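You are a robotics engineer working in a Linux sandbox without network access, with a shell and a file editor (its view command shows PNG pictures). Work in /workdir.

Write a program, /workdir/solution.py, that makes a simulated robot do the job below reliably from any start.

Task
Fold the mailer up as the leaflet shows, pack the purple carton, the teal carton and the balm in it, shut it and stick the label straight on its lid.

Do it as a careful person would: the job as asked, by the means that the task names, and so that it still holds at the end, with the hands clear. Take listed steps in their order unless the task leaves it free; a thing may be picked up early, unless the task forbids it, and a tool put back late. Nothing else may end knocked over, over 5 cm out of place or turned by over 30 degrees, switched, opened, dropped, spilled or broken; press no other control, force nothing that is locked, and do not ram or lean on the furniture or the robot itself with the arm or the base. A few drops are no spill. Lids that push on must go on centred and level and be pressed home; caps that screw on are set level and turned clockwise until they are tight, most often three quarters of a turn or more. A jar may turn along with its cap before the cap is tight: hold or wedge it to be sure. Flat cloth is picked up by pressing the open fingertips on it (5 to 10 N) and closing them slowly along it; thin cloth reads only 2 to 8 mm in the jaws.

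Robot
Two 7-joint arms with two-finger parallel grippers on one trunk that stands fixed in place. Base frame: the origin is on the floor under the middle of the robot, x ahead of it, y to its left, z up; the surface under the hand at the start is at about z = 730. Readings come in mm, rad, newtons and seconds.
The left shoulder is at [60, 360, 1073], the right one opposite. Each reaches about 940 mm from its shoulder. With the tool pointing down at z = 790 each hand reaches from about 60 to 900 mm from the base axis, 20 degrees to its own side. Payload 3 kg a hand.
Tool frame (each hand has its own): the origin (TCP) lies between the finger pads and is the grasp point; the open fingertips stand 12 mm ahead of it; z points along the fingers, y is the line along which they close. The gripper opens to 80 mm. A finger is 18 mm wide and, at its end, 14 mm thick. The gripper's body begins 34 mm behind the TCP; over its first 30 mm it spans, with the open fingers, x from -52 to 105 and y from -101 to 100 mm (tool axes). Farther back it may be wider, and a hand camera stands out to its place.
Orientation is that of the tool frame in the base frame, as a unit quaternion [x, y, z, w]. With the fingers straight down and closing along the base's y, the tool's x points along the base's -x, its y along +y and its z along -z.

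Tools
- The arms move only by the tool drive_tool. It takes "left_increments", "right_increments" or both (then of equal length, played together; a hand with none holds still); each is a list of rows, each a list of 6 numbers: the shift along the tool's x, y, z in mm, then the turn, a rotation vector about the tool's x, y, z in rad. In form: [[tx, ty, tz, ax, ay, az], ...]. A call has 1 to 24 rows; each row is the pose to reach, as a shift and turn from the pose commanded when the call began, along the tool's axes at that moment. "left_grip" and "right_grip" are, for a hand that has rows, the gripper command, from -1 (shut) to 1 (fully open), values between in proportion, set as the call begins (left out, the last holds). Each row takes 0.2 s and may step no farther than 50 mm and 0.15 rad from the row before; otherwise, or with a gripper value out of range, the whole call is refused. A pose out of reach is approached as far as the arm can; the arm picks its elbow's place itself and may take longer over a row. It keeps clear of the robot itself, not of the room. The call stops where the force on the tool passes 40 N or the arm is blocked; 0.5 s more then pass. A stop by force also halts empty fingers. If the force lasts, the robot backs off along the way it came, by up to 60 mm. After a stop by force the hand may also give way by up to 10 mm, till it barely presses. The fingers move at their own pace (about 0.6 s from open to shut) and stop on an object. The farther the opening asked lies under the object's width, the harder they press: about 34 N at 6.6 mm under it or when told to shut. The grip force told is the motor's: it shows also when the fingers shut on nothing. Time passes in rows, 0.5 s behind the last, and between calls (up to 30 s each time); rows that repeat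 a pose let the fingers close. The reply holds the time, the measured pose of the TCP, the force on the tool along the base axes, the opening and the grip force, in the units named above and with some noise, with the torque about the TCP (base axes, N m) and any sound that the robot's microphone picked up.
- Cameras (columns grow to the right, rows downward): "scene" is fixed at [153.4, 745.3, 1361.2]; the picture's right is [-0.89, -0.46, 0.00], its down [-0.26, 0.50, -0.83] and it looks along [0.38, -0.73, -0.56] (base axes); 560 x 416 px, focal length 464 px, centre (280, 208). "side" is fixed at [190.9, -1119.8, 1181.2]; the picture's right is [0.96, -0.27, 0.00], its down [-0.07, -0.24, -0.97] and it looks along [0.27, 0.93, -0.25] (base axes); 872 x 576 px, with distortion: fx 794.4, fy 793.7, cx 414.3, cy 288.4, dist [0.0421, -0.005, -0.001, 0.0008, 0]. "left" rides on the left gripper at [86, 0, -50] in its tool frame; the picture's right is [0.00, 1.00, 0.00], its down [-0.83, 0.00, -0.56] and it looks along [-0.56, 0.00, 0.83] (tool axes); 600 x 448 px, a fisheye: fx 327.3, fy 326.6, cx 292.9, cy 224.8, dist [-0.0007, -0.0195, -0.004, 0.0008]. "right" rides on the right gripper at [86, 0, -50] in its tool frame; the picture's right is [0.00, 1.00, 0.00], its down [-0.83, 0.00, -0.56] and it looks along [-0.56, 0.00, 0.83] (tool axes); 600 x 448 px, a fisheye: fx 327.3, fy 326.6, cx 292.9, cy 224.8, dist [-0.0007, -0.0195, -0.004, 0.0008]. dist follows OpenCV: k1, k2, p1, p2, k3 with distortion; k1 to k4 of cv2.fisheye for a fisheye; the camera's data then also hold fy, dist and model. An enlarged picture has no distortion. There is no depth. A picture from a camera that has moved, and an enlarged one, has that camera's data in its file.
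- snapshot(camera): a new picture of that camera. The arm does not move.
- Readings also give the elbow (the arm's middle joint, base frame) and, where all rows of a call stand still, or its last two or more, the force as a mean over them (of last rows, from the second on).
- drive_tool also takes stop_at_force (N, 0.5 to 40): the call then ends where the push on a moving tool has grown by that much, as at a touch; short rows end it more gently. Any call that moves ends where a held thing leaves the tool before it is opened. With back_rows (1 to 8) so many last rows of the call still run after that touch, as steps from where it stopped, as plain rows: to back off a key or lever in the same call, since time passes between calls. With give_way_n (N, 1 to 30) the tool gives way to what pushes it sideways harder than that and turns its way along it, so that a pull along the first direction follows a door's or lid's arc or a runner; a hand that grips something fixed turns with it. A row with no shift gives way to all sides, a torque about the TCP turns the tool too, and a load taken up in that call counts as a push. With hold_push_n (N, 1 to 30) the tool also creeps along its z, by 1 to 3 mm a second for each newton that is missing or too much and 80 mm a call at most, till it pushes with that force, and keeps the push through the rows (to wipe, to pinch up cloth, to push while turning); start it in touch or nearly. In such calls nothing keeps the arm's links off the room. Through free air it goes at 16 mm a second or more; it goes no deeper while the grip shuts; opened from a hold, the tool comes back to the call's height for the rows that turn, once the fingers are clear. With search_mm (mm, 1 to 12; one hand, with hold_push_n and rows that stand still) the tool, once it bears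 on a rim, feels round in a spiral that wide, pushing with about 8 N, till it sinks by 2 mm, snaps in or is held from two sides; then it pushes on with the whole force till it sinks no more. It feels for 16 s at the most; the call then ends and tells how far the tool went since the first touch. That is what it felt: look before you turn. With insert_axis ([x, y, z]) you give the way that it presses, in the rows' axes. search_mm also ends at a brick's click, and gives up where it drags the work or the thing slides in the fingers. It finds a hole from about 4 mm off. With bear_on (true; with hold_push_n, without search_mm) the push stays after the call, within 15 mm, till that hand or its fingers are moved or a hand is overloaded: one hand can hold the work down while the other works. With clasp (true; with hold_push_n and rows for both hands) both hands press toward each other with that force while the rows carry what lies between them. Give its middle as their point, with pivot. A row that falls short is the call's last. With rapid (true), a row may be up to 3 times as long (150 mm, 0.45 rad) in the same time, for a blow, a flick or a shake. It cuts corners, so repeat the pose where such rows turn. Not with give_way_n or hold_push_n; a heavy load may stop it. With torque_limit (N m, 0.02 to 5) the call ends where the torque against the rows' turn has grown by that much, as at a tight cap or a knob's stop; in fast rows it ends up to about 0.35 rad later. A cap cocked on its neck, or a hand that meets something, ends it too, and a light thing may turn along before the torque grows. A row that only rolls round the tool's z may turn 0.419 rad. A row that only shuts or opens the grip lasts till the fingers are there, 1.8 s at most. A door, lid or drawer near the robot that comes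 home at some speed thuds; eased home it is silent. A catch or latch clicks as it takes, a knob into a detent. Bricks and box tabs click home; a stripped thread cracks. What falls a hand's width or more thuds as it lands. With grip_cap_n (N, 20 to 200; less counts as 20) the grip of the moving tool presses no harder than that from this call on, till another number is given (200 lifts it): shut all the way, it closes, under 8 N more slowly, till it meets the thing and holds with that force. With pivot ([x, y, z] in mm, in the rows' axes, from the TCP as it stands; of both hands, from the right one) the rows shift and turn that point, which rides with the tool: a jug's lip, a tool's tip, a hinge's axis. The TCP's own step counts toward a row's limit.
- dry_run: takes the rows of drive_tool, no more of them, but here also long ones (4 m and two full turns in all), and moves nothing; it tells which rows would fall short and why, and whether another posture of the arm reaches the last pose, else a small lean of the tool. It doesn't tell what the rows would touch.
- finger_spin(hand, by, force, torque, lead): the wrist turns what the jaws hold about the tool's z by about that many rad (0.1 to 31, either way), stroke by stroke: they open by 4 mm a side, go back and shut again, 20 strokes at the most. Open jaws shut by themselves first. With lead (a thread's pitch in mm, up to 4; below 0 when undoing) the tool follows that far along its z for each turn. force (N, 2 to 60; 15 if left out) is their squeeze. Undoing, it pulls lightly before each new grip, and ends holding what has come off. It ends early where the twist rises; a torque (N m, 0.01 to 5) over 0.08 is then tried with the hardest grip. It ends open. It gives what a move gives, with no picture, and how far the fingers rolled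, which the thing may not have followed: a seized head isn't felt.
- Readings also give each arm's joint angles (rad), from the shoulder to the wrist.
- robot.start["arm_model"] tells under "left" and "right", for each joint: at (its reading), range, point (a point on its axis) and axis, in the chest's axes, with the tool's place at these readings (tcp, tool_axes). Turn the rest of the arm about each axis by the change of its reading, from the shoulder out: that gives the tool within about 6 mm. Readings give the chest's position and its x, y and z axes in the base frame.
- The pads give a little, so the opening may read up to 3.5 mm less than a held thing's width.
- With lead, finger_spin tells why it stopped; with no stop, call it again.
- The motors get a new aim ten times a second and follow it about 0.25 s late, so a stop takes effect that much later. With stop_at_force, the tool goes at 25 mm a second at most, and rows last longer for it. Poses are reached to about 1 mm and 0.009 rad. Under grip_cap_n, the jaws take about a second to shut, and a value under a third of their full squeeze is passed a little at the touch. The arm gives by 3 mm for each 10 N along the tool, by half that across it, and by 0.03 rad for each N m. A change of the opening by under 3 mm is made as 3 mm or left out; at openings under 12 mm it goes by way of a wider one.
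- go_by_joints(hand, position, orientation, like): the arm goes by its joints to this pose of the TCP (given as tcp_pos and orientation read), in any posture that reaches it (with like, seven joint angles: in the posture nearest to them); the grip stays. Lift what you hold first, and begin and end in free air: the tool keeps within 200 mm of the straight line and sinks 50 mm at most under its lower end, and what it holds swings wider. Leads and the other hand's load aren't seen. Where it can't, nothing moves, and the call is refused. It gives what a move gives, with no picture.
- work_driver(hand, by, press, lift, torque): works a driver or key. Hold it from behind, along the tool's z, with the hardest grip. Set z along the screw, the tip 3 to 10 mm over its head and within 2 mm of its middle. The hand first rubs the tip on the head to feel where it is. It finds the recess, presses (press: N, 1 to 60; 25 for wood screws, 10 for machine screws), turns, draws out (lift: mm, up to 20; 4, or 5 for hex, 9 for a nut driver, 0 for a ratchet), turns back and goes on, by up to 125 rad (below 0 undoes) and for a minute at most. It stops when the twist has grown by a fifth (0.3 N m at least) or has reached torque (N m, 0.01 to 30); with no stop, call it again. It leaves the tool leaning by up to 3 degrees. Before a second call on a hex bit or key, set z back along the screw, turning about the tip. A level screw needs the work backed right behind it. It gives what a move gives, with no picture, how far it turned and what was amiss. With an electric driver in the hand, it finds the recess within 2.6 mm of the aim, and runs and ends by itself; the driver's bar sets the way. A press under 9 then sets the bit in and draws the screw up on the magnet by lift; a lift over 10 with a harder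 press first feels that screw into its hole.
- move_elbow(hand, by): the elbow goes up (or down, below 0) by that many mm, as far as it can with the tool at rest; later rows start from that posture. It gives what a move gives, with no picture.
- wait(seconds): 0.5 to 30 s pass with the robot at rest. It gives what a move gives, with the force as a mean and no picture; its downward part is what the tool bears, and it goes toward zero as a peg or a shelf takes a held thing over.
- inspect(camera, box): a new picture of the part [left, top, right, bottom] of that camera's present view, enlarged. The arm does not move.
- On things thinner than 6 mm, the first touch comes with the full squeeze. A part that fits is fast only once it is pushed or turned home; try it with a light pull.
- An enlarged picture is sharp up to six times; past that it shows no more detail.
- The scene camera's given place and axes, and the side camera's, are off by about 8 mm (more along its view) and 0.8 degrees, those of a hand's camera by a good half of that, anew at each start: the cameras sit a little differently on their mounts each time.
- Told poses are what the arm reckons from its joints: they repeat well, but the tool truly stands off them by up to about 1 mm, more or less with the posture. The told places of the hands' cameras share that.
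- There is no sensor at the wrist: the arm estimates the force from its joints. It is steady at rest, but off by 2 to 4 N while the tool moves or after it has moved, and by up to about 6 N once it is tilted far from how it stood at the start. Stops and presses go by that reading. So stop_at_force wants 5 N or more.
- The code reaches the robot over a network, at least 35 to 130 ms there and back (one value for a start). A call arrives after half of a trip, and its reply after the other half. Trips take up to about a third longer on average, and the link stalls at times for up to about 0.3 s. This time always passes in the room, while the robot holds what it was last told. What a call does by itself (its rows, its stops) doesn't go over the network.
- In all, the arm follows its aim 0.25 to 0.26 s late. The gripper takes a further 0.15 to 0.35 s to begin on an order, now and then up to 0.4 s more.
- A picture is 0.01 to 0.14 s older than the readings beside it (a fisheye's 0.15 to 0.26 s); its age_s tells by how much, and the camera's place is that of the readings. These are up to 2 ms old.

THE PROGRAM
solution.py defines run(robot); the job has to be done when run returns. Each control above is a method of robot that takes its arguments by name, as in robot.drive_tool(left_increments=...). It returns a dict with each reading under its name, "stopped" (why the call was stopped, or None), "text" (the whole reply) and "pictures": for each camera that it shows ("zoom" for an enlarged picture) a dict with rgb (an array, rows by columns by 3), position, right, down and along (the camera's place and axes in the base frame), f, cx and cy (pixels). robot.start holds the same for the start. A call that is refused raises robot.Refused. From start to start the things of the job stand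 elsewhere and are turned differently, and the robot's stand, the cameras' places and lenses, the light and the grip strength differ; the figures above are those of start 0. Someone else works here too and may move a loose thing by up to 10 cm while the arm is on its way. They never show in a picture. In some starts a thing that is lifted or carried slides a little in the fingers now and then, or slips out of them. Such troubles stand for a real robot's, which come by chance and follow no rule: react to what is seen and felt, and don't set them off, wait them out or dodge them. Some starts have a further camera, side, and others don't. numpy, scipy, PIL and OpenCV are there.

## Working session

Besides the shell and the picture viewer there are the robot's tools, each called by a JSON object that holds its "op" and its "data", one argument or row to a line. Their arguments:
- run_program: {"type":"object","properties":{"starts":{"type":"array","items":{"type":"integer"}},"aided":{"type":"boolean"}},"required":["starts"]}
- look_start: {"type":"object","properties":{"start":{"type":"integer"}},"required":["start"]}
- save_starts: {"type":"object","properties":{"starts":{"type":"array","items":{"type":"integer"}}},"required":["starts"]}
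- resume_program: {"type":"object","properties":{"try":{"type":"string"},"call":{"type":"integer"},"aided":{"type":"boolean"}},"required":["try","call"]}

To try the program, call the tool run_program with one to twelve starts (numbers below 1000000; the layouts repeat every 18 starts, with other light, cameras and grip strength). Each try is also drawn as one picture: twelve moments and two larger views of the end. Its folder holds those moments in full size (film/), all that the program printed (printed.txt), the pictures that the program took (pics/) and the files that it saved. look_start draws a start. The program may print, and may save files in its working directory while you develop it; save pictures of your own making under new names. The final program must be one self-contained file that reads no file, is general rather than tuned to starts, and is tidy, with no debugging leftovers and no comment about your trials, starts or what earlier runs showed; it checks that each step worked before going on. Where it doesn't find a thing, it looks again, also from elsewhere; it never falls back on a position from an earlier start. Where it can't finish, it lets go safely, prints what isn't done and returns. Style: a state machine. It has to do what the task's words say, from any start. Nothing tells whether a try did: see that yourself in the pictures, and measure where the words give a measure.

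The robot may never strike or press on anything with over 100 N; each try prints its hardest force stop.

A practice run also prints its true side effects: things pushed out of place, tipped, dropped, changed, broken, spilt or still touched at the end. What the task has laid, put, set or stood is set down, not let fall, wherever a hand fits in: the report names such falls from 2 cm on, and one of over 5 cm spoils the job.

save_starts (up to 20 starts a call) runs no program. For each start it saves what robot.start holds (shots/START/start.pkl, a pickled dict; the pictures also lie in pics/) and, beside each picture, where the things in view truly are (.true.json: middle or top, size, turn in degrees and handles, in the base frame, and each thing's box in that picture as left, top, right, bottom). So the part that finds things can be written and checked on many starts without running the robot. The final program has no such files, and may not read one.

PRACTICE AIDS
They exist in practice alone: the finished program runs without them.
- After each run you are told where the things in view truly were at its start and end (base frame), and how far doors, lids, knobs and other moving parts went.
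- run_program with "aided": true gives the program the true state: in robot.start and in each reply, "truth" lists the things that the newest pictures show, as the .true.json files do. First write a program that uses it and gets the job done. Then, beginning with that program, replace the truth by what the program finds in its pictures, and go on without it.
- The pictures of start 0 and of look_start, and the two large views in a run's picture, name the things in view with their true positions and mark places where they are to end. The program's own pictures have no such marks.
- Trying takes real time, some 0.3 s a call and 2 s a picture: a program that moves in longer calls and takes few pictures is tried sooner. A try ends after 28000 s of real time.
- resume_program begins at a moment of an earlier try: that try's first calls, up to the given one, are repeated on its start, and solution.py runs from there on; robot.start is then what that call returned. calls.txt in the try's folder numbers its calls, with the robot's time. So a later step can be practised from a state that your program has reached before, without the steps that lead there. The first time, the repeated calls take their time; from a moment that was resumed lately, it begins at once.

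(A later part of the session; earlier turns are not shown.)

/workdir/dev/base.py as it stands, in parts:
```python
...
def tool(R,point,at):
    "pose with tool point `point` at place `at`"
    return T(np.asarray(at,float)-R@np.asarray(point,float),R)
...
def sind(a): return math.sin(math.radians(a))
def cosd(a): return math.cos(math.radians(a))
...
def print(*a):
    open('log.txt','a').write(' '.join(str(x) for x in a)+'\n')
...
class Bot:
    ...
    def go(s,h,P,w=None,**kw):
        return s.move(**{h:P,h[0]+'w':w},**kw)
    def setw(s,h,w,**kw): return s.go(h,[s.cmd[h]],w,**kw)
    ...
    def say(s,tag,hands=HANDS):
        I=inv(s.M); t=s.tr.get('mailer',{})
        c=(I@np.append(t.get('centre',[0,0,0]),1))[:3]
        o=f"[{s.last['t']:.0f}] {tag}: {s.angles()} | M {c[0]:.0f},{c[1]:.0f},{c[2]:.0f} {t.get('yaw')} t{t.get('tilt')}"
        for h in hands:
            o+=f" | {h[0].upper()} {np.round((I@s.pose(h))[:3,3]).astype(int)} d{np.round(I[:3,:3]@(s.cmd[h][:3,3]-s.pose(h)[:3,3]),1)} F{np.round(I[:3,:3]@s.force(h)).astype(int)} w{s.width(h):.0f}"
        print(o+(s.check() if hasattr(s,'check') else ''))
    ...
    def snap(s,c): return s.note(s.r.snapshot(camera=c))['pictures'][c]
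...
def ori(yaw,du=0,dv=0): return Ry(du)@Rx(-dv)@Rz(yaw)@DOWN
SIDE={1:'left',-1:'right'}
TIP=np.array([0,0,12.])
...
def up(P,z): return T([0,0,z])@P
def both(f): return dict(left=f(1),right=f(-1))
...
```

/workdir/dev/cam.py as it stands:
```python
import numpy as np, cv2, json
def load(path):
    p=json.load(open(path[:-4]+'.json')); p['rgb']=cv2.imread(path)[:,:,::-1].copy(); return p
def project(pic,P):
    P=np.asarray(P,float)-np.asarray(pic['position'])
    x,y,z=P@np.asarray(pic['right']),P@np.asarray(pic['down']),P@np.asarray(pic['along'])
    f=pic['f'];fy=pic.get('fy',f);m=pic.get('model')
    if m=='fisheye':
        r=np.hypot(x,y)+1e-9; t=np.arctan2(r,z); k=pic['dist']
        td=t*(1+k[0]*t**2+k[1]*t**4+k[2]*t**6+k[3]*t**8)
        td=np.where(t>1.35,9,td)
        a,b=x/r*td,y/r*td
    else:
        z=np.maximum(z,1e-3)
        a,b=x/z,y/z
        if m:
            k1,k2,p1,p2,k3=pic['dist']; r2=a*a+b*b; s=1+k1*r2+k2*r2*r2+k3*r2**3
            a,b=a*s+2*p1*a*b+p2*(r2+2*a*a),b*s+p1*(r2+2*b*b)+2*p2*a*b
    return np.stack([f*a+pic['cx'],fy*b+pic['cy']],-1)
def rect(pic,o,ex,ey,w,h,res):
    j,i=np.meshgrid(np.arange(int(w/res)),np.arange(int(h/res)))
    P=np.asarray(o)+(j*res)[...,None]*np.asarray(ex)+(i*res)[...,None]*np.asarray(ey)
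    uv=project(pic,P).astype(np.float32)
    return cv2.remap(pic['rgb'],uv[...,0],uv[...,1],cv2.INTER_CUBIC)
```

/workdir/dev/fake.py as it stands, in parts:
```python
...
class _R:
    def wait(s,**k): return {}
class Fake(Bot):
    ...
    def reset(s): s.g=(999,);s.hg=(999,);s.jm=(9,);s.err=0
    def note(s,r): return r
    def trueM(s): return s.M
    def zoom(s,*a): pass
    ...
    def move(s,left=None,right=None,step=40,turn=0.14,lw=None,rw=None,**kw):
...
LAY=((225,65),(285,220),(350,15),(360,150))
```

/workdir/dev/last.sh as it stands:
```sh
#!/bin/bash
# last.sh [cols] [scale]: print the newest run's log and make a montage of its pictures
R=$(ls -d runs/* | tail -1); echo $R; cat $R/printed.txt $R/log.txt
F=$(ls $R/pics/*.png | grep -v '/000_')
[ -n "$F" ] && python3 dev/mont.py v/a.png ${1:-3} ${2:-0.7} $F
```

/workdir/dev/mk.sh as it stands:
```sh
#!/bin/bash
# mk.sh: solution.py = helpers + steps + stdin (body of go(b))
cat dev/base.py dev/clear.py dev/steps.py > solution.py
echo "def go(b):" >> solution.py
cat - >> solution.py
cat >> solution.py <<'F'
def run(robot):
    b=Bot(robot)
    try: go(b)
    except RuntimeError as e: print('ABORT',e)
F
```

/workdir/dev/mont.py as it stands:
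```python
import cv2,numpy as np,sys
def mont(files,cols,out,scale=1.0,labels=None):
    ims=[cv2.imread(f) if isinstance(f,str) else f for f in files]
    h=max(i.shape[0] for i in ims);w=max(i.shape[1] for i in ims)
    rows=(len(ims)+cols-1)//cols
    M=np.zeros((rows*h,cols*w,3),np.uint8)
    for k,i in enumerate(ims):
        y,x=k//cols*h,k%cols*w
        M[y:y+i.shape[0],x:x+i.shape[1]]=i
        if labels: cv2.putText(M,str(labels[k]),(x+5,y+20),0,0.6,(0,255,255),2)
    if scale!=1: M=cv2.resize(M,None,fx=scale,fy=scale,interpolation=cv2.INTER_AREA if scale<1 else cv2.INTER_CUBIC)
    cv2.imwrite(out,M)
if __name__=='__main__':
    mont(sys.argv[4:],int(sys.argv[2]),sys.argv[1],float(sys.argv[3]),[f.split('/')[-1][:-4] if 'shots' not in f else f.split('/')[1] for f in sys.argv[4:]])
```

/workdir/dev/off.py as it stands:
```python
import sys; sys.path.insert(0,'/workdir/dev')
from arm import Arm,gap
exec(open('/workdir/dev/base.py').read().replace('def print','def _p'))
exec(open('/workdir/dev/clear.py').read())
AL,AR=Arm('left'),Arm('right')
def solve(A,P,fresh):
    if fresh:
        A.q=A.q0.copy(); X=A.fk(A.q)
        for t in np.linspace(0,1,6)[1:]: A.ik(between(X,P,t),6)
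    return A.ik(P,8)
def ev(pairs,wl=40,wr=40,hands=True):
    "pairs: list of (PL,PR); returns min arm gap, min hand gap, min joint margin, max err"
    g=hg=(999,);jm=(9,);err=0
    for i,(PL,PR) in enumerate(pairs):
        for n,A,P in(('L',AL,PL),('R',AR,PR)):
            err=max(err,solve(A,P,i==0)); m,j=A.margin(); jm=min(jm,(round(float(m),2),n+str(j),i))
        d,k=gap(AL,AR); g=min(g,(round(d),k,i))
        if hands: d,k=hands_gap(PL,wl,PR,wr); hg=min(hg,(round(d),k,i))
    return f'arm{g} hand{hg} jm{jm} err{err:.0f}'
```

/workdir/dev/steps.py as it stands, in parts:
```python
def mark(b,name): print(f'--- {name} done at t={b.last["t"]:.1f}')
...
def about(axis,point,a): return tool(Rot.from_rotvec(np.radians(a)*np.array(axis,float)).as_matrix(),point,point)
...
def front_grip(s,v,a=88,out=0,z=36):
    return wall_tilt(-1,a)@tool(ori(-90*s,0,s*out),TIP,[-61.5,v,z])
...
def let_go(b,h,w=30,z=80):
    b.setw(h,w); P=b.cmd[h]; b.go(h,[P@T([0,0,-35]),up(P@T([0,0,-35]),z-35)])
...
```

```bash
cd /workdir; dev/last.sh 2 0.8 | cut -c1-330
```

```text
runs/041_start0
[104] start: LFE=-12 RFE=-12 | M 0,0,2 -89.0 t0 | L [-19 259 243] d[0.0 0.0 0.0] F[0 1 2] w30 | R [ -20 -260  240] d[0.0 0.0 0.0] F[0 2 0] w80
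[108] hold side: BW=72 FW=85 LFE=-12 LLW=90 | M 0,0,2 -89.0 t0 | L [  0 191  16] d[-2.7 -0.3 -7.8] F[ 1  3 22] w80 | R [ -20 -260  241] d[0.1 -0.3 -0.2] F[0 2 0] w80
[113] ear -1 -1: FW=86 LFE=-12 RFE=-4 | M 0,0,2 -89.0 t0 | L [  0 191  16] d[-2.7 -0.3 -7.8] F[ 1  3 22] w80 | R [ -67 -129   52] d[-0.3 0.1 -0.7] F[0 0 1] w3 !R:finger/right front ear -1
[120] twisted: FW=87 LFE=-12 RFE=138 | M 0,0,2 -89.0 t0 | L [  0 191  16] d[-2.6 0.1 -7.8] F[ 1  1 23] w80 | R [-41 -69  54] d[-1.7 0.0 -0.9] F[1 2 4] w3 !R:finger/front wall 1, R:finger/right front ear -0
[130] ear done: FW=86 LFE=-12 RFE=81 | M 0,0,2 -89.0 t0 | L [  0 191  16] d[-2.6 0.2 -7.8] F[ 1  2 22] w80 | R [-32 -99 134] d[0.0 0.7 -0.4] F[ 0 -1  0] w24
[136] ear -1 1: LFE=-12 RLW=97 | M 0,0,2 -89.0 t0 | L [  0 191  16] d[-2.6 0.2 -7.8] F[ 1  2 22] w80 | R [  74 -132   51] d[-0.8 0.4 -0.6] F[0 0 1] w3 !R:box/lid 1, R:box/right lid wing 1, R:finger/right back ear -2
[142] twisted: BW=87 LFE=-12 RBE=140 RFE=81 RLW=97 | M 0,0,2 -89.0 t0 | L [  0 191  16] d[-2.6 0.3 -7.8] F[ 1  1 22] w80 | R [ 41 -67  54] d[-0.1 -0.2 -1.1] F[0 1 3] w3 !R:body/lid -20, R:body/right lid wing -21, R:box/lid -11, R:box/right lid wing -12, R:wrist/lid -9, R:wrist/tuck flap -10, R:wrist/right lid wing -12, R:finger/
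[153] ear done: LFE=-12 RBE=82 RFE=81 RLW=97 | M 0,0,2 -89.0 t0 | L [  0 191  16] d[-2.6 0.3 -7.8] F[ 1  2 21] w80 | R [  23 -100  133] d[-0.4 0.0 -0.1] F[ 0 -1  0] w24
[160] hold side: LFE=-12 RBE=82 RFE=81 | M 0,0,2 -89.0 t0 | L [  0 191 126] d[0.5 -0.6 -0.3] F[1 2 0] w80 | R [   1 -191   16] d[-2.5 -1.1 -8.2] F[ 0 -3 21] w80
[168] ear 1 -1: FW=86 LFE=14 RBE=82 RFE=81 | M 0,0,2 -89.0 t0 | L [-57 128  53] d[0.1 -0.1 -0.4] F[-1  1  0] w3 | R [   1 -191   16] d[-2.5 -1.1 -8.1] F[ 1 -2 20] w80 !L:finger/left front ear -0
[175] twisted: FW=87 LFE=138 RBE=82 RFE=81 | M 0,0,2 -89.0 t0 | L [-42  69  54] d[-0.3 0.1 -0.5] F[ 1 -1  1] w3 | R [   1 -191   16] d[-2.5 -1.3 -8.1] F[ 0 -2 20] w80 !L:finger/front wall -0, L:finger/left front ear -1
[185] ear done: FW=86 LFE=81 RBE=82 RFE=81 | M 0,0,2 -89.0 t0 | L [-32  99 134] d[0.1 -0.5 0.2] F[1 1 0] w24 | R [   1 -191   16] d[-2.5 -1.3 -8.1] F[ 1 -2 20] w80
[191] ear 1 1: LLW=90 RBE=82 RFE=81 | M 0,0,2 -89.0 t0 | L [ 73 131  51] d[0.6 0.5 -0.7] F[-1  2  1] w3 | R [   1 -191   16] d[-2.5 -1.4 -8.1] F[ 0 -2 20] w80 !L:box/lid 0, L:box/left lid wing 0, L:finger/left back ear -2
[197] twisted: BW=87 LBE=140 LFE=81 LLW=90 RBE=82 RFE=81 | M 0,0,2 -89.0 t0 | L [41 67 54] d[0.1 -0.1 -1.4] F[-2  0  5] w3 | R [   1 -191   16] d[-2.6 -1.5 -8.1] F[ 0 -2 20] w80 !L:body/lid -19, L:body/left lid wing -20, L:box/lid -12, L:box/left lid wing -11, L:wrist/lid -11, L:wrist/tuck flap -9, L:wrist/left lid wing -11, L:f
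[208] ear done: LBE=81 LFE=81 LLW=90 RBE=82 RFE=81 | M 1,-0,2 -89.0 t0 | L [ 22 100 133] d[0.3 -0.6 -0.2] F[0 0 0] w24 | R [   1 -191   16] d[-2.6 -1.6 -8.1] F[ 0 -3 20] w80
[212] end: LBE=81 LFE=81 RBE=82 RFE=81 | M 0,0,2 -89.0 t0 | L [-20 261 242] d[-0.0 -0.8 -0.1] F[0 0 2] w24 | R [ -20 -260  243] d[-0.5 0.1 -0.7] F[1 0 0] w80
--- ears done at t=212.5
```

View /workdir/v/a.png

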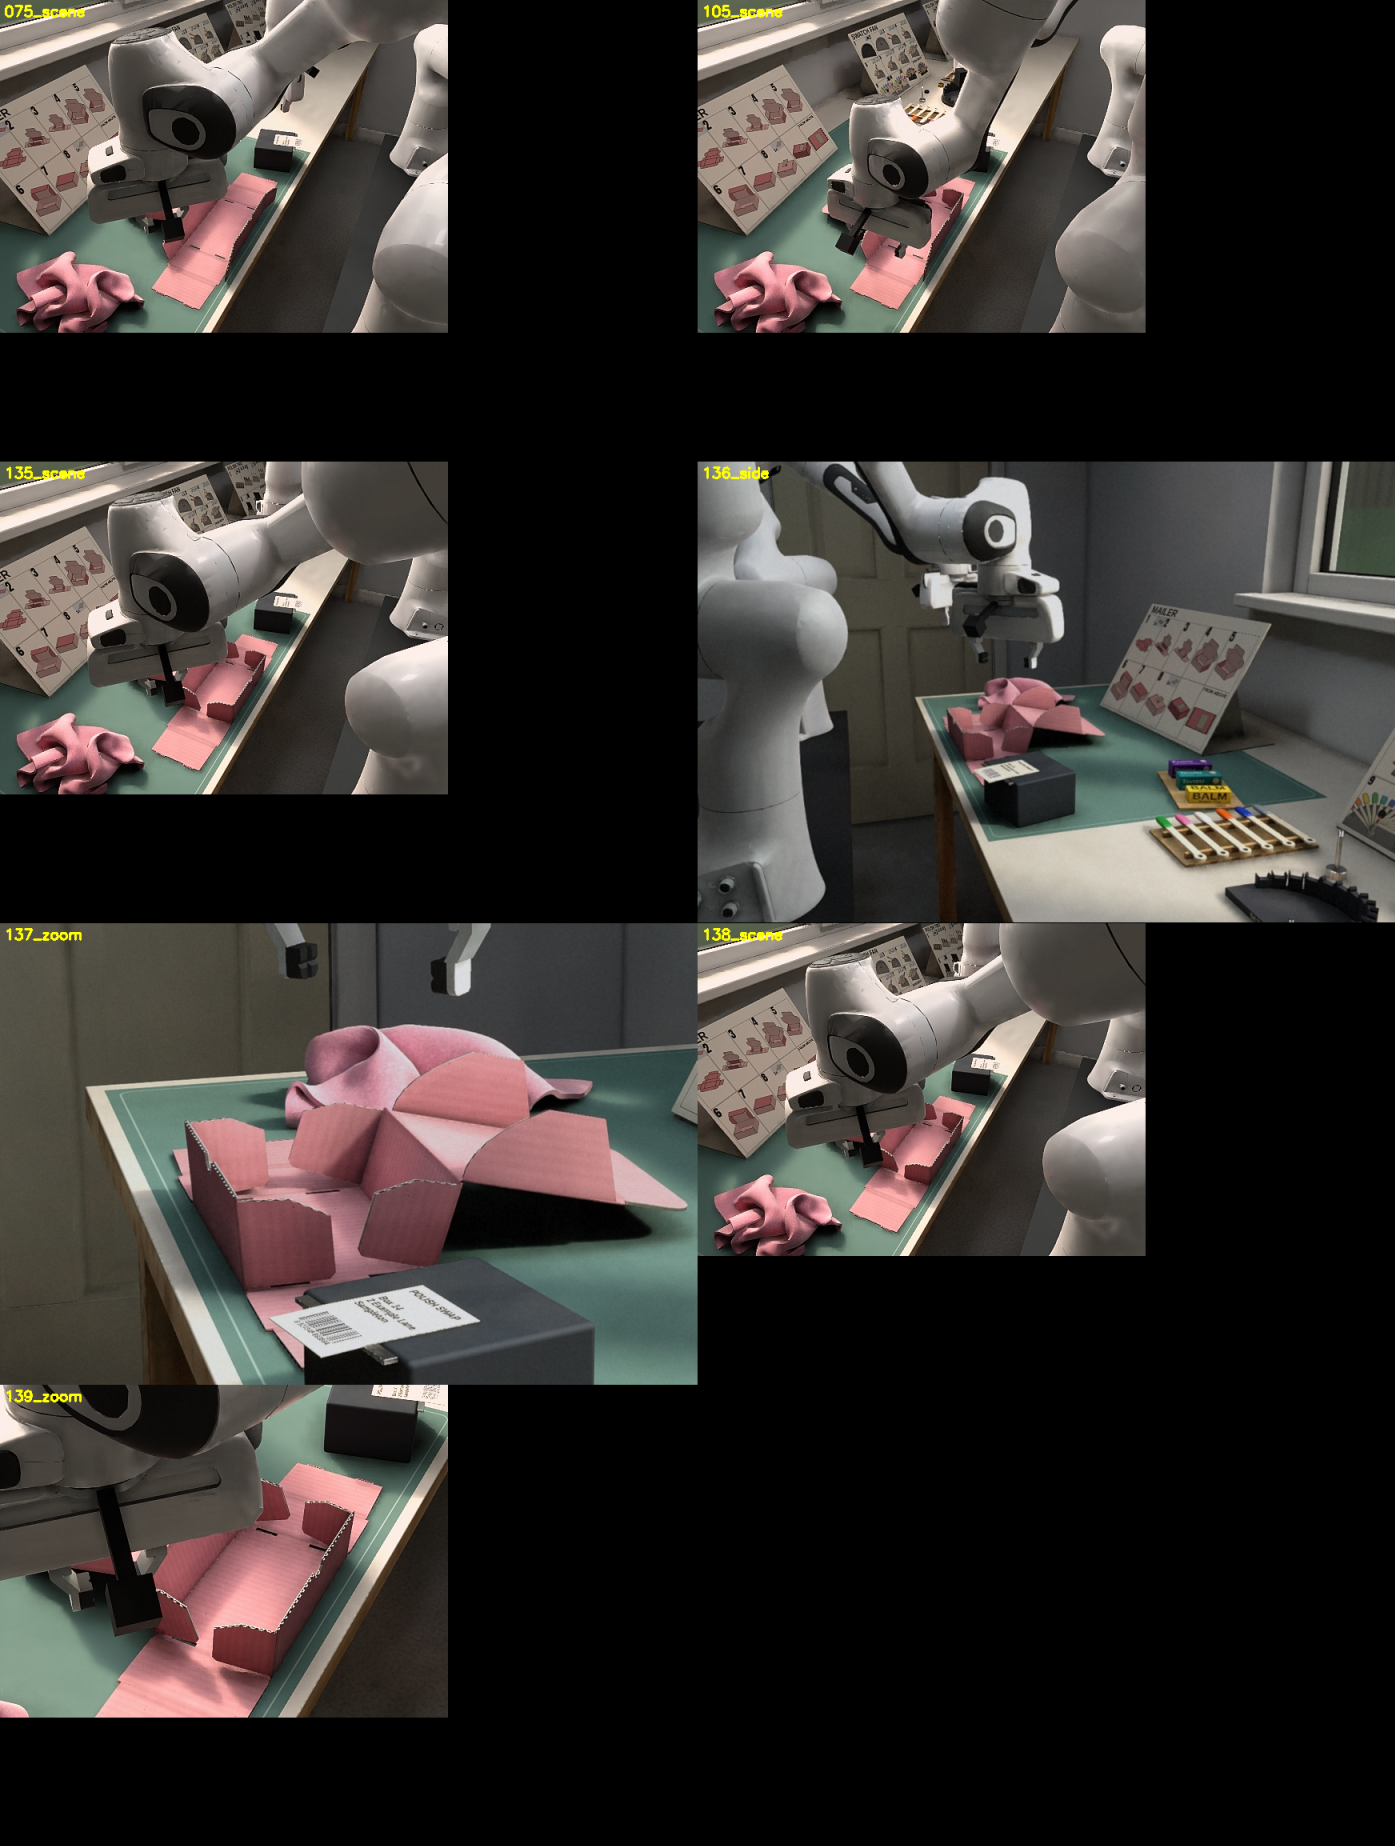

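```bash
cd /workdir; tail -6 runs/041_start0/calls.txt
```

```text
103 212.5 s drive_tool
104 212.6 s snapshot
105 212.7 s snapshot
106 212.7 s inspect
107 212.8 s snapshot
108 212.9 s inspect
```

```bash
cd /workdir; sed -i "s#grep -v '/000_')#grep -v '/000_' | grep -E \"\${3:-zoom}\")#" dev/last.sh; cat >> dev/steps.py <<'E'
def dirv(a): return np.array([cosd(a),sind(a)])
def chain(a,f,r=61.5): return np.array([98.4,1.5])+62.6*dirv(a)+7*dirv(a+f/2)+r*dirv(a+f)
def lift_sides(b,hold=5):
    M=b.trueM(); w=50
    def L(s,a,f,pre=0,over=0,lean=4):
        e=chain(a,f,61.5-pre-over)+1.5*dirv(a+f-90)
        return M@tool(ori(0,0,s*lean),[0,s*w/2,12],[0,s*e[0],e[1]+0.5])
    b.move(**both(lambda s:[up(L(s,0,0,-8),90),up(L(s,0,0,-8),8)]),lw=w,rw=w)
    b.move(**both(lambda s:[L(s,0,0,-8),L(s,0,0,5)]),step=4); b.say('in')
    for A in (((3,3,5,0,4),(6,6,5,0,4),(10,10,5,0,4)),((15,15,5,1,4),(22,20,4,2,5),(30,26,3,4,6)),((38,34,0,9,8),(46,42,0,11,10)),((54,52,0,12,14),(60,58,0,12,18))):
        b.move(**both(lambda s:[L(s,*a) for a in A]),step=6); b.say(f'{A[-1]}')
    b.note(b.r.wait(seconds=hold))
    b.move(**both(lambda s:[L(s,*a) for a in((46,42,0,11,10),(34,32,0,10,8),(26,24,-4,8,8))]),step=12); b.say('rel')
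    b.move(**both(lambda s:up(b.cmd[SIDE[s]],70)))
E
dev/mk.sh <<'E'
    b.snap('scene'); b.trueM(); b.say('start')
    lift_sides(b); b.say('end'); mark(b,'lift')
    b.zoom('side',[40,0,50],450); b.zoom('scene',[40,0,50],450)
E
```

```text
(no output)
```

{"op": "resume_program", "data": {
  "try": "041_start0",
  "call": 103,
  "aided": true
}}

```text
start 0: the program ran to its end; ended at 236 s after 14 calls; force stops 3, the hardest at 144 N; side effects: none; picture: runs/042_start0/film.png
truly, at the start (base frame, mm): mailer middle [529.0, 147.0, 731.0], turned -106.0 degrees; purple carton middle [774.0, -134.0, 749.0], turned -12.0 degrees; mailer inside top [533.0, 146.0, 733.0], turned -106.0 degrees; teal carton middle [760.0, -189.0, 749.0], turned -15.0 degrees; balm middle [746.0, -244.0, 747.0], turned -18.0 degrees; label middle [410.0, -187.0, 805.0], turned -76.0 degrees; label feeder middle [447.0, -178.0, 767.0], turned -76.0 degrees; swatch stick middle [624.0, -368.0, 748.0], turned 89.0 degrees; swatch stick middle [658.0, -368.0, 748.0], turned 90.0 degrees; mailer front wall middle [440.0, 173.0, 731.0], turned to 0.0 degrees (shut 90.0, open 0.0); swatch stick middle [691.0, -368.0, 748.0], turned 91.0 degrees; mailer back wall middle [618.0, 121.0, 731.0], turned to -0.0 degrees (shut 90.0, open 0.0); mailer left outer wall middle [565.0, 272.0, 731.0], turned to 0.0 degrees (shut 90.0, open 0.0); mailer right outer wall middle [492.0, 23.0, 731.0], turned to 0.0 degrees (shut 90.0, open 0.0); mailer left front ear middle [475.0, 291.0, 731.0], turned to -0.0 degrees (shut 90.0, open 0.0); mailer right front ear middle [406.0, 56.0, 731.0], turned to -0.0 degrees (shut 90.0, open 0.0)
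truly, at the end (base frame, mm): mailer middle [448.0, 162.0, 732.0], turned -89.0 degrees; purple carton middle [774.0, -134.0, 749.0], turned -12.0 degrees; mailer inside top [452.0, 162.0, 733.0], turned -89.0 degrees; teal carton middle [760.0, -189.0, 749.0], turned -15.0 degrees; balm middle [746.0, -244.0, 747.0], turned -18.0 degrees; label middle [410.0, -187.0, 805.0], turned -76.0 degrees; mailer left back ear middle [492.0, 261.0, 769.0], turned to 81.4 degrees (shut 90.0, open 0.0); mailer right back ear middle [494.0, 63.0, 769.0], turned to 81.7 degrees (shut 90.0, open 0.0); mailer left front ear middle [410.0, 260.0, 764.0], turned to 80.7 degrees (shut 90.0, open 0.0); mailer right front ear middle [413.0, 62.0, 764.0], turned to 80.8 degrees (shut 90.0, open 0.0); mailer left wall top middle [446.0, 326.0, 732.0], turned to -0.2 degrees (shut 90.0, open 0.0); mailer left inner wall middle [445.0, 361.0, 732.0], turned to 0.2 degrees (shut 90.0, open 0.0); mailer right wall top middle [451.0, -3.0, 732.0], turned to 0.2 degrees (shut 90.0, open 0.0); mailer right inner wall middle [451.0, -38.0, 732.0], turned to 0.2 degrees (shut 90.0, open 0.0); mailer left outer wall middle [446.0, 292.0, 732.0], turned to 0.5 degrees (shut 90.0, open 0.0); mailer right outer wall middle [450.0, 32.0, 732.0], turned to -0.0 degrees (shut 90.0, open 0.0)
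truly, parts that move: mailer front wall turns from 90 (shut) to 0 (open) degrees: 0 at the start, 0 to 87.4 on the way, 86 at the end; mailer back wall turns from 90 (shut) to 0 (open) degrees: -0 at the start, -0 to 87.2 on the way, 72.1 at the end; mailer left outer wall turns from 90 (shut) to 0 (open) degrees: 0 at the start, -0.6 to 0.5 on the way, 0.5 at the end; mailer right outer wall turns from 90 (shut) to 0 (open) degrees: 0 at the start, -1.6 to 0.3 on the way, -0 at the end; mailer left front ear turns from 90 (shut) to 0 (open) degrees: -0 at the start, -12.1 to 138.2 on the way, 80.7 at the end; mailer right front ear turns from 90 (shut) to 0 (open) degrees: -0 at the start, -12.1 to 138.4 on the way, 80.8 at the end; mailer right inner wall turns from 90 (shut) to 0 (open) degrees: -0 at the start, -0 to 0.8 on the way, 0.2 at the end; mailer left inner wall turns from 90 (shut) to 0 (open) degrees: -0 at the start, -0 to 0.4 on the way, 0.2 at the end
```

```bash
cd /workdir; dev/last.sh 2 0.8 | cut -c1-250
```

```text
runs/042_start0
[212] start: LBE=81 LFE=81 RBE=82 RFE=81 | M 0,0,2 -89.0 t0 | L [-20 261 242] d[0.0 0.0 0.0] F[0 0 2] w24 | R [ -20 -260  243] d[0.0 0.0 0.0] F[1 0 0] w80
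  TEXT stopped in row 9 (right hand): the force on the tool passed its limit at 144 N (the readings are from after the stop); the commanded pose is now the measured one
  TEXT stopped in row 7 (right hand): the force on the tool passed its limit at 46 N (the readings are from after the stop); the commanded pose is now the measured one
[217] in: LFE=81 RBE=82 RFE=81 | M 0,0,2 -89.0 t0 | L [ -1 214  28] d[0.0 0.0 0.0] F[-1  2  1] w50 | R [   1 -215   41] d[0.0 0.0 0.0] F[ 1 -1 -1] w50
  TEXT stopped in row 4 (right hand): the force on the tool passed its limit at 59 N (the readings are from after the stop); the commanded pose is now the measured one
[218] (10, 10, 5, 0, 4): LBE=81 LFE=81 RBE=82 RFE=81 | M 0,0,2 -89.0 t0 | L [  0 206  26] d[0.0 0.0 0.0] F[0 1 1] w50 | R [   2 -212   41] d[0.0 0.0 0.0] F[-1  1  2] w50
[222] (30, 26, 3, 4, 6): LBE=81 LFE=81 RBE=82 RFE=81 | M 0,0,2 -89.0 t0 | L [ -1 165  96] d[0.5 0.4 1.0] F[0 1 2] w50 | R [   0 -167   98] d[0.0 1.4 -0.9] F[ 0  0 -1] w50
[224] (46, 42, 0, 11, 10): LBE=81 LFE=81 RBE=82 RFE=81 | M 0,0,2 -89.0 t0 | L [  0 125 119] d[0.2 0.0 1.1] F[-1  2  2] w50 | R [   1 -127  122] d[-0.6 1.3 -1.7] F[ 0 -1  0] w50
[226] (60, 58, 0, 12, 18): BW=72 FW=86 LBE=81 LFE=81 RBE=82 RFE=81 | M 0,0,2 -89.0 t0 | L [  0  88 126] d[-0.1 -0.2 0.7] F[-2  2  0] w50 | R [  0 -89 128] d[-0.1 1.5 -1.5] F[-1 -1  0] w50 !HANDS body/body 12
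[235] rel: LBE=81 LFE=81 RBE=82 RFE=81 | M 0,0,2 -89.0 t0 | L [ -1 175  92] d[0.6 0.7 0.6] F[-1  1  1] w50 | R [   0 -176   93] d[0.5 1.1 -0.4] F[ 0  0 -1] w50
[236] end: LBE=81 LFE=81 RBE=82 RFE=81 | M 0,0,2 -89.0 t0 | L [  0 175 161] d[0.0 -0.0 1.3] F[0 2 0] w50 | R [   1 -177  162] d[-0.7 1.9 -0.0] F[ 0  0 -1] w50
--- lift done at t=235.8
```

View /workdir/v/tops.png

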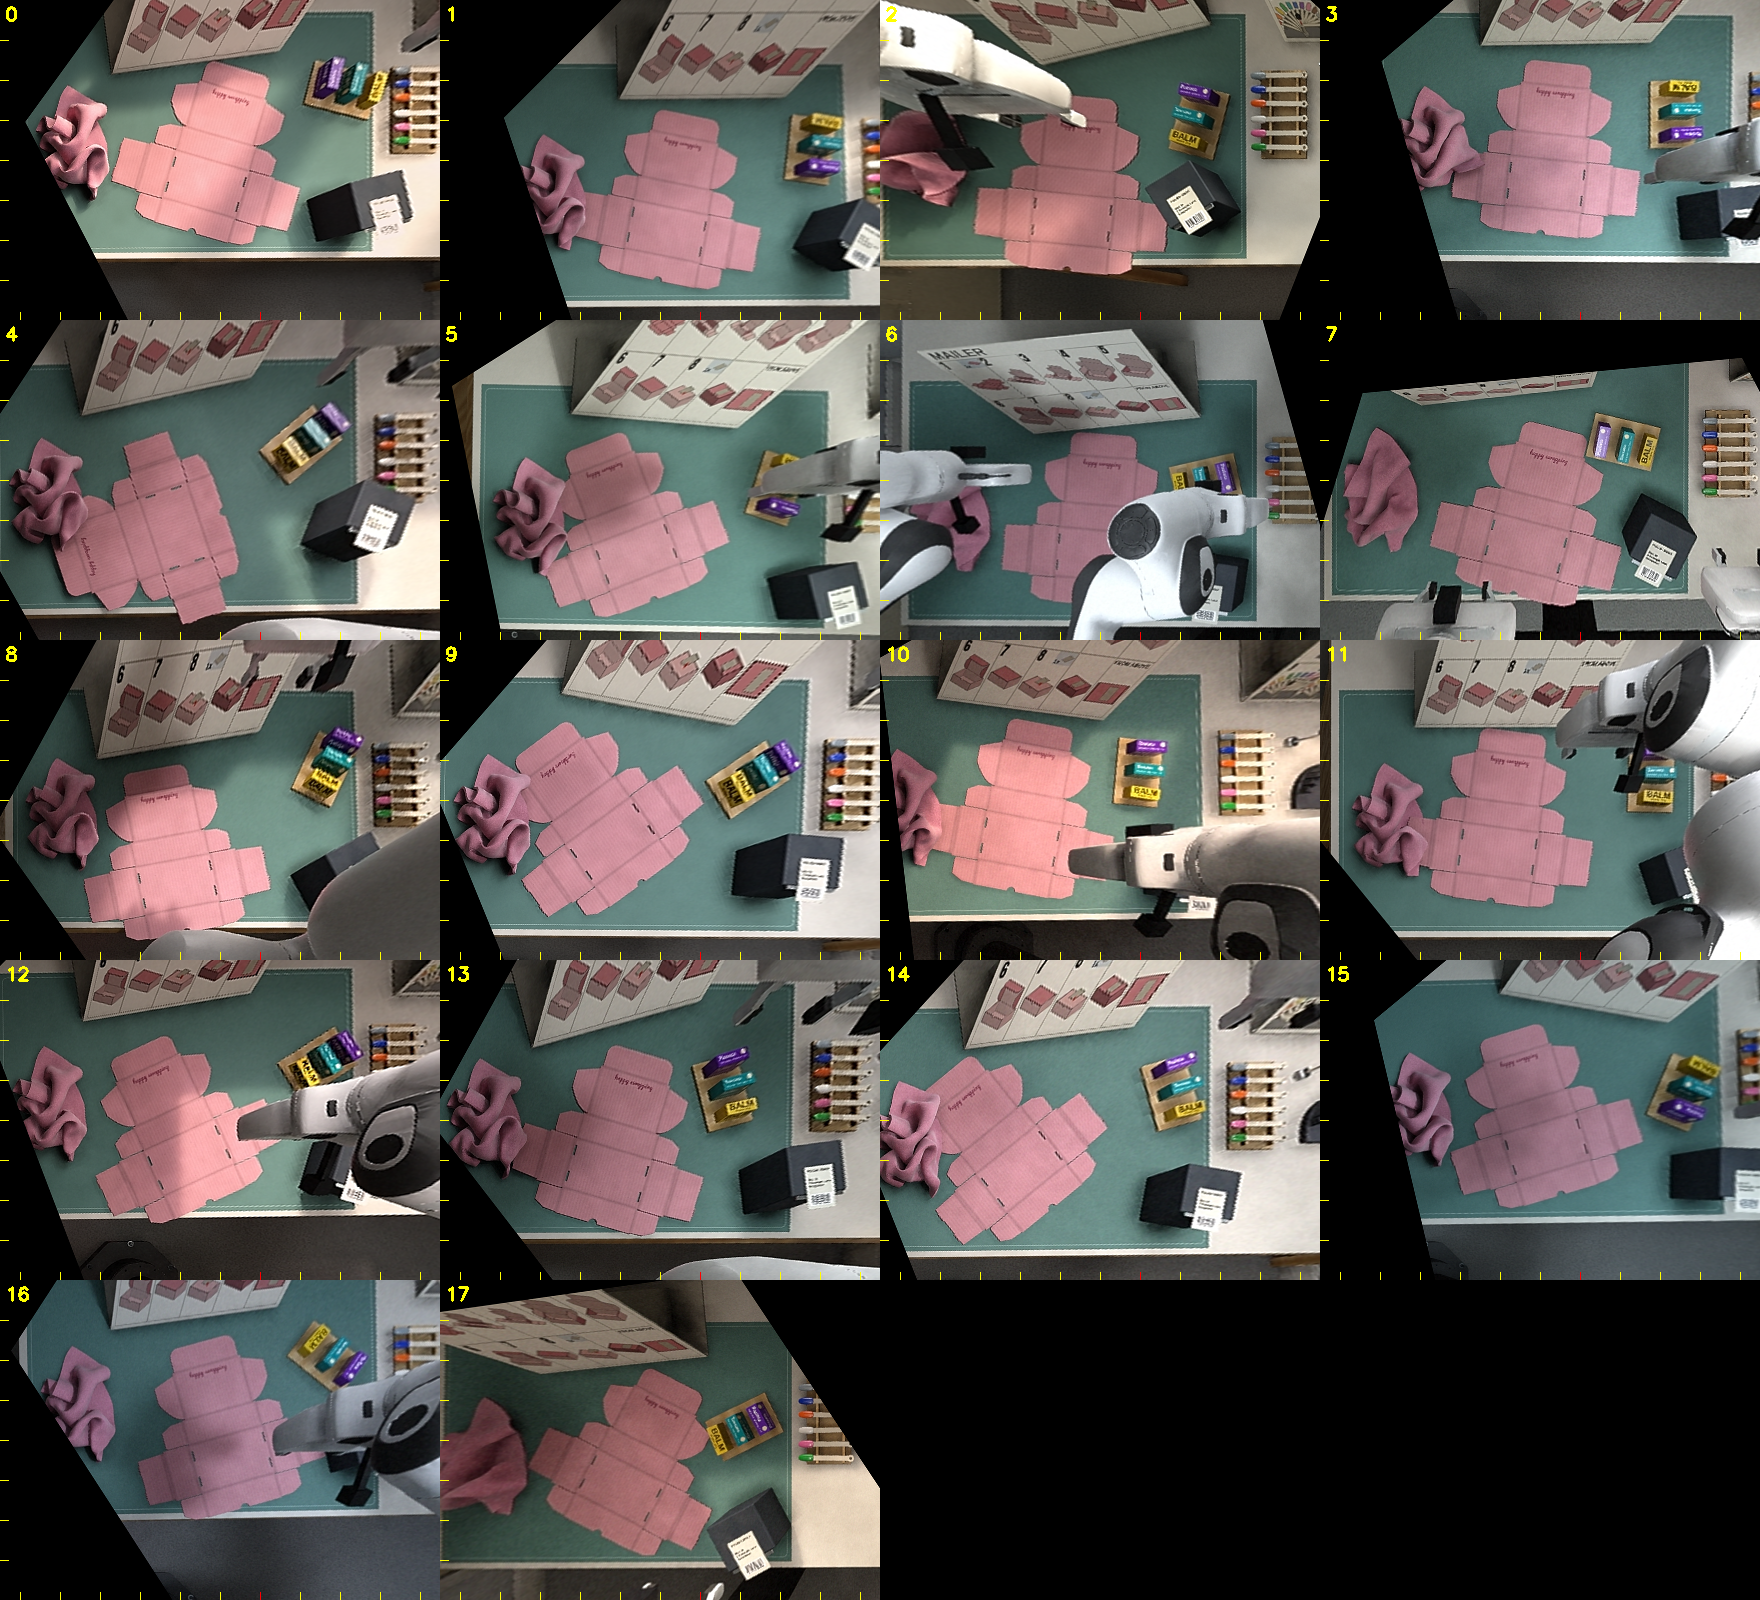

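```bash
cd /workdir; cat dev/tops.py; python3 - <<'E'
import json,glob
for i in range(18):
    T={}
    for f in glob.glob(f'shots/{i}/**/*.true.json',recursive=True):
        for t in json.load(open(f))['things']: T[t['name']]=t
    o=f'{i}: '
    for n in ('mailer','label feeder','purple carton','balm','pink towel'):
        t=T.get(n)
        o+=f"{n[:7]} {[round(x) for x in t['centre'][:2]]} {t.get('yaw')} | " if t else f'{n} ? | '
    print(o,sorted({n for n in T if not n.startswith('mailer') and n not in('label','label feeder','purple carton','teal carton','balm','pink towel')}))
E
```

```text
import sys; sys.path.insert(0,'dev')
from cam import *; from mont import mont
import pickle, json
ims=[]
for s in range(18):
    p=load(f'shots/{s}/pics/000_scene.png')
    im=rect(p,[1000,650,730],[0,-1,0],[-1,0,0],1100,800,2.5)
    im=np.ascontiguousarray(im[:,:,::-1])
    for x in range(300,1000,100): cv2.line(im,(0,int((1000-x)/2.5)),(8,int((1000-x)/2.5)),(0,255,255),1)
    for y in range(-400,700,100): cv2.line(im,(int((650-y)/2.5),312),(int((650-y)/2.5),320),(0,255,255) if y else (0,0,255),1)
    ims.append(im)
mont(ims,4,'v/a.png',1.0,list(range(18)))
0: mailer [529, 147] -106.0 | label f [447, -178] -76.0 | purple  [774, -134] -12.0 | balm [746, -244] -18.0 | pink towel ? |  ['swatch stick']
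1: mailer [431, 87] -102.0 | label f [402, -305] -120.0 | purple  [579, -269] 84.0 | balm [691, -285] 79.0 | pink towel ? |  ['goods board', 'swatch stick']
2: mailer [456, 146] -96.0 | label f [486, -188] -58.0 | purple  [748, -180] -102.0 | balm [639, -151] -108.0 | pink to [608, 485] None |  []
3: mailer [537, 90] -95.0 | label f [457, -303] -84.0 | purple  [654, -221] 93.0 | balm [767, -219] 88.0 | pink towel ? |  ['swatch stick']
4: mailer [452, 220] 18.0 | label f [430, -157] -112.0 | purple  [682, -126] -138.0 | balm [610, -39] -143.0 | pink towel ? |  ['goods board', 'stick rest', 'swatch stick']
5: mailer [439, 159] -68.0 | label feeder ? | purple  [555, -172] 75.0 | balm [663, -206] 70.0 | pink towel ? |  ['goods board']
6: mailer [425, 130] -95.0 | label feeder ? | purple  [619, -205] -165.0 | balm [595, -95] -170.0 | pink towel ? |  ['leaflet', 'swatch stick']
7: mailer [431, 128] -104.0 | label f [483, -183] -117.0 | purple  [702, -55] -11.0 | balm [677, -165] -16.0 | pink towel ? |  ['swatch stick']
8: mailer [404, 192] -79.0 | label feeder ? | purple  [751, -213] -114.0 | balm [649, -163] -119.0 | pink towel ? |  ['stick rest', 'swatch stick']
9: mailer [472, 238] -53.0 | label f [392, -119] -94.0 | purple  [651, -127] -143.0 | balm [587, -34] -148.0 | pink towel ? |  ['goods board', 'swatch stick']
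10: mailer [491, 289] -101.0 | label feeder ? | purple  [719, -14] -94.0 | balm [606, -2] -99.0 | pink towel ? |  []
11: mailer [455, 212] -98.0 | label f [389, -211] -71.0 | purple  [692, -166] -89.0 | balm [579, -163] -94.0 | pink towel ? |  ['goods board', 'stick rest', 'swatch stick']
12: mailer [495, 188] -66.0 | label f [455, -159] -108.0 | purple  [752, -180] -146.0 | balm [693, -84] -151.0 | pink towel ? |  ['swatch stick']
13: mailer [452, 232] -106.0 | label f [410, -158] -82.0 | purple  [698, -30] -73.0 | balm [589, -60] -78.0 | pink towel ? |  ['goods board', 'swatch stick']
14: mailer [461, 299] -52.0 | label f [369, -64] -100.0 | purple  [698, -56] -72.0 | balm [589, -86] -78.0 | pink towel ? |  ['goods board', 'stick rest', 'swatch stick']
15: mailer [534, 110] -74.0 | label f [449, -250] -93.0 | purple  [611, -195] 68.0 | balm [714, -242] 63.0 | pink towel ? |  ['goods board', 'stick rest', 'swatch stick']
16: mailer [541, 50] -76.0 | label f [565, -246] -77.0 | purple  [751, -235] 143.0 | balm [822, -147] 138.0 | pink towel ? |  ['swatch stick']
17: mailer [495, 203] -117.0 | label f [417, -150] -62.0 | purple  [672, -160] -152.0 | balm [622, -58] -157.0 | pink towel ? |  ['swatch stick']
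```

```bash
cd /workdir; cat >> dev/steps.py <<'E'
def tip_box(b,s,hs=None,v=45,top=84,hold=6,lean=0):
    hs=hs or s; h=SIDE[hs]; M=b.M
    G=front_grip(hs,-s*v,87,lean*hs*s,17)
    b.go(h,up(M@G,90),40); b.go(h,[up(M@G,12)],step=20); b.go(h,M@G,step=6); b.setw(h,0); b.say('grip')
    P=lambda a:M@up(about((-s,0,0),(0,s*98.4,1.5),a)@G,-2*min(1,a/20))
    for A in ((8,16,24),(32,40,48),(56,64,72),(78,top)):
        b.go(h,[P(a) for a in A],step=14); b.say(f'roll {A[-1]}')
    b.note(b.r.wait(seconds=hold))
    b.go(h,[P(a) for a in np.linspace(top,0,11)[1:]],step=22); b.say('down')
    let_go(b,h,30,100); b.say('off')
E
cat > /tmp/b.py <<'E'
exec(open('/workdir/dev/fake.py').read())
import sys
for s,hs in ((-1,-1),(-1,1),(1,1),(1,-1)):
 print('side',s,'hand',hs)
 for dx in (110,190):
  for edge,yc in LAY+((400,150),):
    print(' ',edge+dx,yc); b=Fake(T([edge+dx,yc,730]),True)
    b.move(left=tool(ori(-45),TIP,[450,560,980]),right=tool(ori(45),TIP,[450,-400,980])); b.reset()
    tip_box(b,s,hs)
E
python3 /tmp/b.py | cut -c1-120
```

```text
side -1 hand -1
  335 65
   !! roll 48 arm (418, (4, 5)) hand (999,) jm (0.0, 'r6') err80
   !! roll 72 arm (533, (5, 7)) hand (999,) jm (0.0, 'r6') err131
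   !! roll 84 arm (586, (5, 7)) hand (999,) jm (0.0, 'r6') err21
   !! down arm (321, (4, 5)) hand (999,) jm (0.0, 'r6') err94
  395 220
   !! roll 48 arm (300, (5, 6)) hand (265, 'body/box') jm (0.11, 'r6') err0
   !! roll 72 arm (373, (5, 7)) hand (316, 'body/box') jm (0.0, 'r6') err93
   !! roll 84 arm (446, (5, 7)) hand (368, 'body/tip') jm (0.0, 'r6') err75
   !! down arm (189, (5, 6)) hand (166, 'body/wrist') jm (0.0, 'r6') err58
  460 15
   !! roll 84 arm (620, (5, 7)) hand (999,) jm (0.08, 'r2') err0
  470 150
   !! roll 72 arm (423, (5, 7)) hand (378, 'body/box') jm (0.07, 'r6') err0
   !! roll 84 arm (500, (5, 7)) hand (999,) jm (0.06, 'r2') err0
   !! down arm (230, (5, 6)) hand (227, 'body/wrist') jm (0.08, 'r6') err0
  510 150
   !! roll 84 arm (501, (5, 7)) hand (999,) jm (0.0, 'r2') err20
  415 65
   !! roll 48 arm (426, (5, 7)) hand (999,) jm (0.05, 'r6') err0
   !! roll 72 arm (501, (5, 7)) hand (999,) jm (0.0, 'r6') err29
   !! roll 84 arm (577, (5, 7)) hand (999,) jm (0.0, 'r6') err8
   !! down arm (306, (5, 6)) hand (999,) jm (0.0, 'r6') err8
  475 220
   !! roll 72 arm (364, (5, 7)) hand (311, 'body/box') jm (0.03, 'r6') err0
   !! roll 84 arm (440, (5, 7)) hand (363, 'body/tip') jm (0.0, 'r6') err0
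   !! down arm (178, (5, 6)) hand (157, 'body/wrist') jm (0.01, 'r6') err0
  540 15
   !! roll 84 arm (623, (5, 7)) hand (999,) jm (0.11, 'r2') err0
  550 150
   !! roll 84 arm (505, (5, 7)) hand (999,) jm (0.0, 'r2') err22
  590 150
   !! roll 84 arm (512, (5, 7)) hand (999,) jm (0.0, 'r2') err11
side -1 hand 1
  335 65
   !! grip arm (420, (4, 4)) hand (999,) jm (0.0, 'l4') err40
   !! off arm (412, (5, 4)) hand (999,) jm (0.06, 'l4') err0
  395 220
   !! grip arm (491, (4, 4)) hand (999,) jm (0.0, 'l4') err55
   !! off arm (482, (4, 4)) hand (999,) jm (0.0, 'l4') err62
  460 15
  470 150
  510 150
  415 65
   !! grip arm (419, (6, 6)) hand (999,) jm (0.1, 'l4') err0
  475 220
  540 15
   !! roll 84 arm (102, (6, 7)) hand (27, 'wrist/tip') jm (0.2, 'l2') err37
  550 150
  590 150
side 1 hand 1
  335 65
   !! grip arm (343, (6, 6)) hand (302, 'wrist/body') jm (0.02, 'l4') err0
   !! roll 48 arm (466, (4, 4)) hand (999,) jm (0.0, 'l4') err72
   !! roll 72 arm (568, (7, 7)) hand (999,) jm (0.0, 'l4') err43
   !! roll 84 arm (642, (7, 7)) hand (999,) jm (0.0, 'l6') err76
   !! down arm (355, (5, 4)) hand (999,) jm (0.0, 'l4') err28
  395 220
   !! grip arm (429, (4, 4)) hand (999,) jm (0.02, 'l4') err0
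   !! roll 24 arm (476, (4, 4)) hand (999,) jm (0.07, 'l4') err0
   !! roll 48 arm (620, (7, 7)) hand (999,) jm (0.0, 'l4') err30
   !! roll 72 arm (699, (5, 6)) hand (999,) jm (0.0, 'l4') err22
   !! down arm (401, (4, 4)) hand (999,) jm (0.06, 'l4') err0
   !! off arm (411, (4, 4)) hand (999,) jm (0.06, 'l4') err0
  460 15
  470 150
  510 150
  415 65
   !! roll 72 arm (550, (7, 7)) hand (999,) jm (0.1, 'l4') err0
   !! roll 84 arm (626, (7, 7)) hand (999,) jm (0.08, 'l4') err0
   !! down arm (360, (6, 7)) hand (999,) jm (0.04, 'l4') err0
  475 220
  540 15
  550 150
  590 150
side 1 hand -1
  335 65
   !! roll 84 arm (132, (5, 5)) hand (124, 'body/wrist') jm (0.21, 'r2') err42
   !! down arm (133, (5, 5)) hand (125, 'body/wrist') jm (0.0, 'r2') err458
   !! off arm (221, (5, 5)) hand (999,) jm (0.0, 'r2') err455
  395 220
   !! roll 48 arm (94, (5, 5)) hand (34, 'body/wrist') jm (0.51, 'r2') err24
   !! roll 72 arm (94, (5, 5)) hand (12, 'body/wrist') jm (0.28, 'r4') err156
   !! roll 84 arm (113, (5, 5)) hand (50, 'tip/wrist') jm (0.27, 'r2') err224
   !! down arm (96, (5, 5)) hand (13, 'body/wrist') jm (0.0, 'r2') err348
   !! off arm (235, (5, 6)) hand (252, 'body/wrist') jm (0.0, 'r2') err399
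  460 15
   !! roll 84 arm (130, (5, 5)) hand (117, 'body/wrist') jm (0.19, 'r2') err26
   !! down arm (156, (5, 5)) hand (122, 'body/wrist') jm (0.0, 'r2') err425
   !! off arm (322, (5, 6)) hand (999,) jm (0.0, 'r2') err419
  470 150
   !! roll 72 arm (103, (5, 5)) hand (27, 'body/wrist') jm (0.23, 'r4') err112
   !! roll 84 arm (112, (5, 5)) hand (16, 'tip/wrist') jm (0.23, 'r4') err178
   !! down arm (107, (5, 5)) hand (23, 'tip/wrist') jm (0.0, 'r2') err358
   !! off arm (277, (5, 6)) hand (317, 'body/wrist') jm (0.0, 'r2') err394
  510 150
   !! roll 72 arm (113, (5, 5)) hand (28, 'body/wrist') jm (0.25, 'r4') err128
   !! roll 84 arm (117, (5, 5)) hand (18, 'tip/wrist') jm (0.22, 'r2') err194
   !! down arm (116, (5, 6)) hand (25, 'tip/wrist') jm (0.0, 'r2') err351
   !! off arm (299, (5, 6)) hand (317, 'body/wrist') jm (0.0, 'r2') err402
  415 65
   !! roll 84 arm (127, (5, 5)) hand (83, 'body/wrist') jm (0.14, 'r4') err65
   !! down arm (125, (5, 5)) hand (85, 'body/wrist') jm (0.0, 'r2') err420
   !! off arm (276, (5, 6)) hand (999,) jm (0.0, 'r2') err413
  475 220
   !! roll 48 arm (92, (5, 6)) hand (18, 'body/wrist') jm (0.31, 'r4') err49
   !! roll 72 arm (103, (5, 5)) hand (-16, 'tip/wrist') jm (0.31, 'r4') err190
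   !! roll 84 arm (108, (5, 5)) hand (12, 'tip/wrist') jm (0.29, 'r2') err258
   !! down arm (92, (5, 6)) hand (-19, 'tip/wrist') jm (0.0, 'r2') err335
   !! off arm (261, (5, 6)) hand (247, 'body/wrist') jm (0.0, 'r2') err407
  540 15
   !! roll 72 arm (152, (5, 5)) hand (999,) jm (0.33, 'r2') err3
   !! roll 84 arm (149, (5, 5)) hand (124, 'body/wrist') jm (0.13, 'r4') err65
   !! down arm (152, (5, 5)) hand (129, 'body/wrist') jm (0.0, 'r2') err388
   !! off arm (398, (5, 6)) hand (999,) jm (0.0, 'r2') err376
  550 150
   !! roll 48 arm (128, (5, 6)) hand (84, 'body/wrist') jm (0.48, 'r2') err21
   !! roll 72 arm (126, (5, 5)) hand (39, 'tip/wrist') jm (0.25, 'r4') err147
   !! roll 84 arm (127, (5, 5)) hand (27, 'tip/wrist') jm (0.22, 'r2') err213
   !! down arm (128, (5, 5)) hand (29, 'tip/wrist') jm (0.0, 'r2') err344
   !! off arm (326, (5, 6)) hand (320, 'body/wrist') jm (0.0, 'r2') err408
  590 150
   !! roll 48 arm (143, (5, 6)) hand (105, 'body/wrist') jm (0.17, 'r4') err42
   !! roll 72 arm (140, (5, 5)) hand (52, 'box/wrist') jm (0.17, 'r4') err167
   !! roll 84 arm (136, (5, 5)) hand (52, 'tip/wrist') jm (0.17, 'r4') err232
   !! down arm (138, (5, 5)) hand (54, 'tip/wrist') jm (0.0, 'r2') err326
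   !! off arm (348, (5, 6)) hand (328, 'body/wrist') jm (0.0, 'r2') err409
```

```bash
cd /workdir; dev/mk.sh <<'E'
    b.snap('scene'); b.trueM(); b.say('start')
    b.go('right',tool(ori(45),TIP,[450,-400,1000]))
    tip_box(b,-1,1,top=80); b.trueM(); b.zoom('side',[40,0,50],450)
    tip_box(b,1,1,top=80); b.say('end'); mark(b,'tip')
    b.zoom('side',[40,0,50],450); b.zoom('scene',[40,0,50],450)
E
```

```text
(no output)
```

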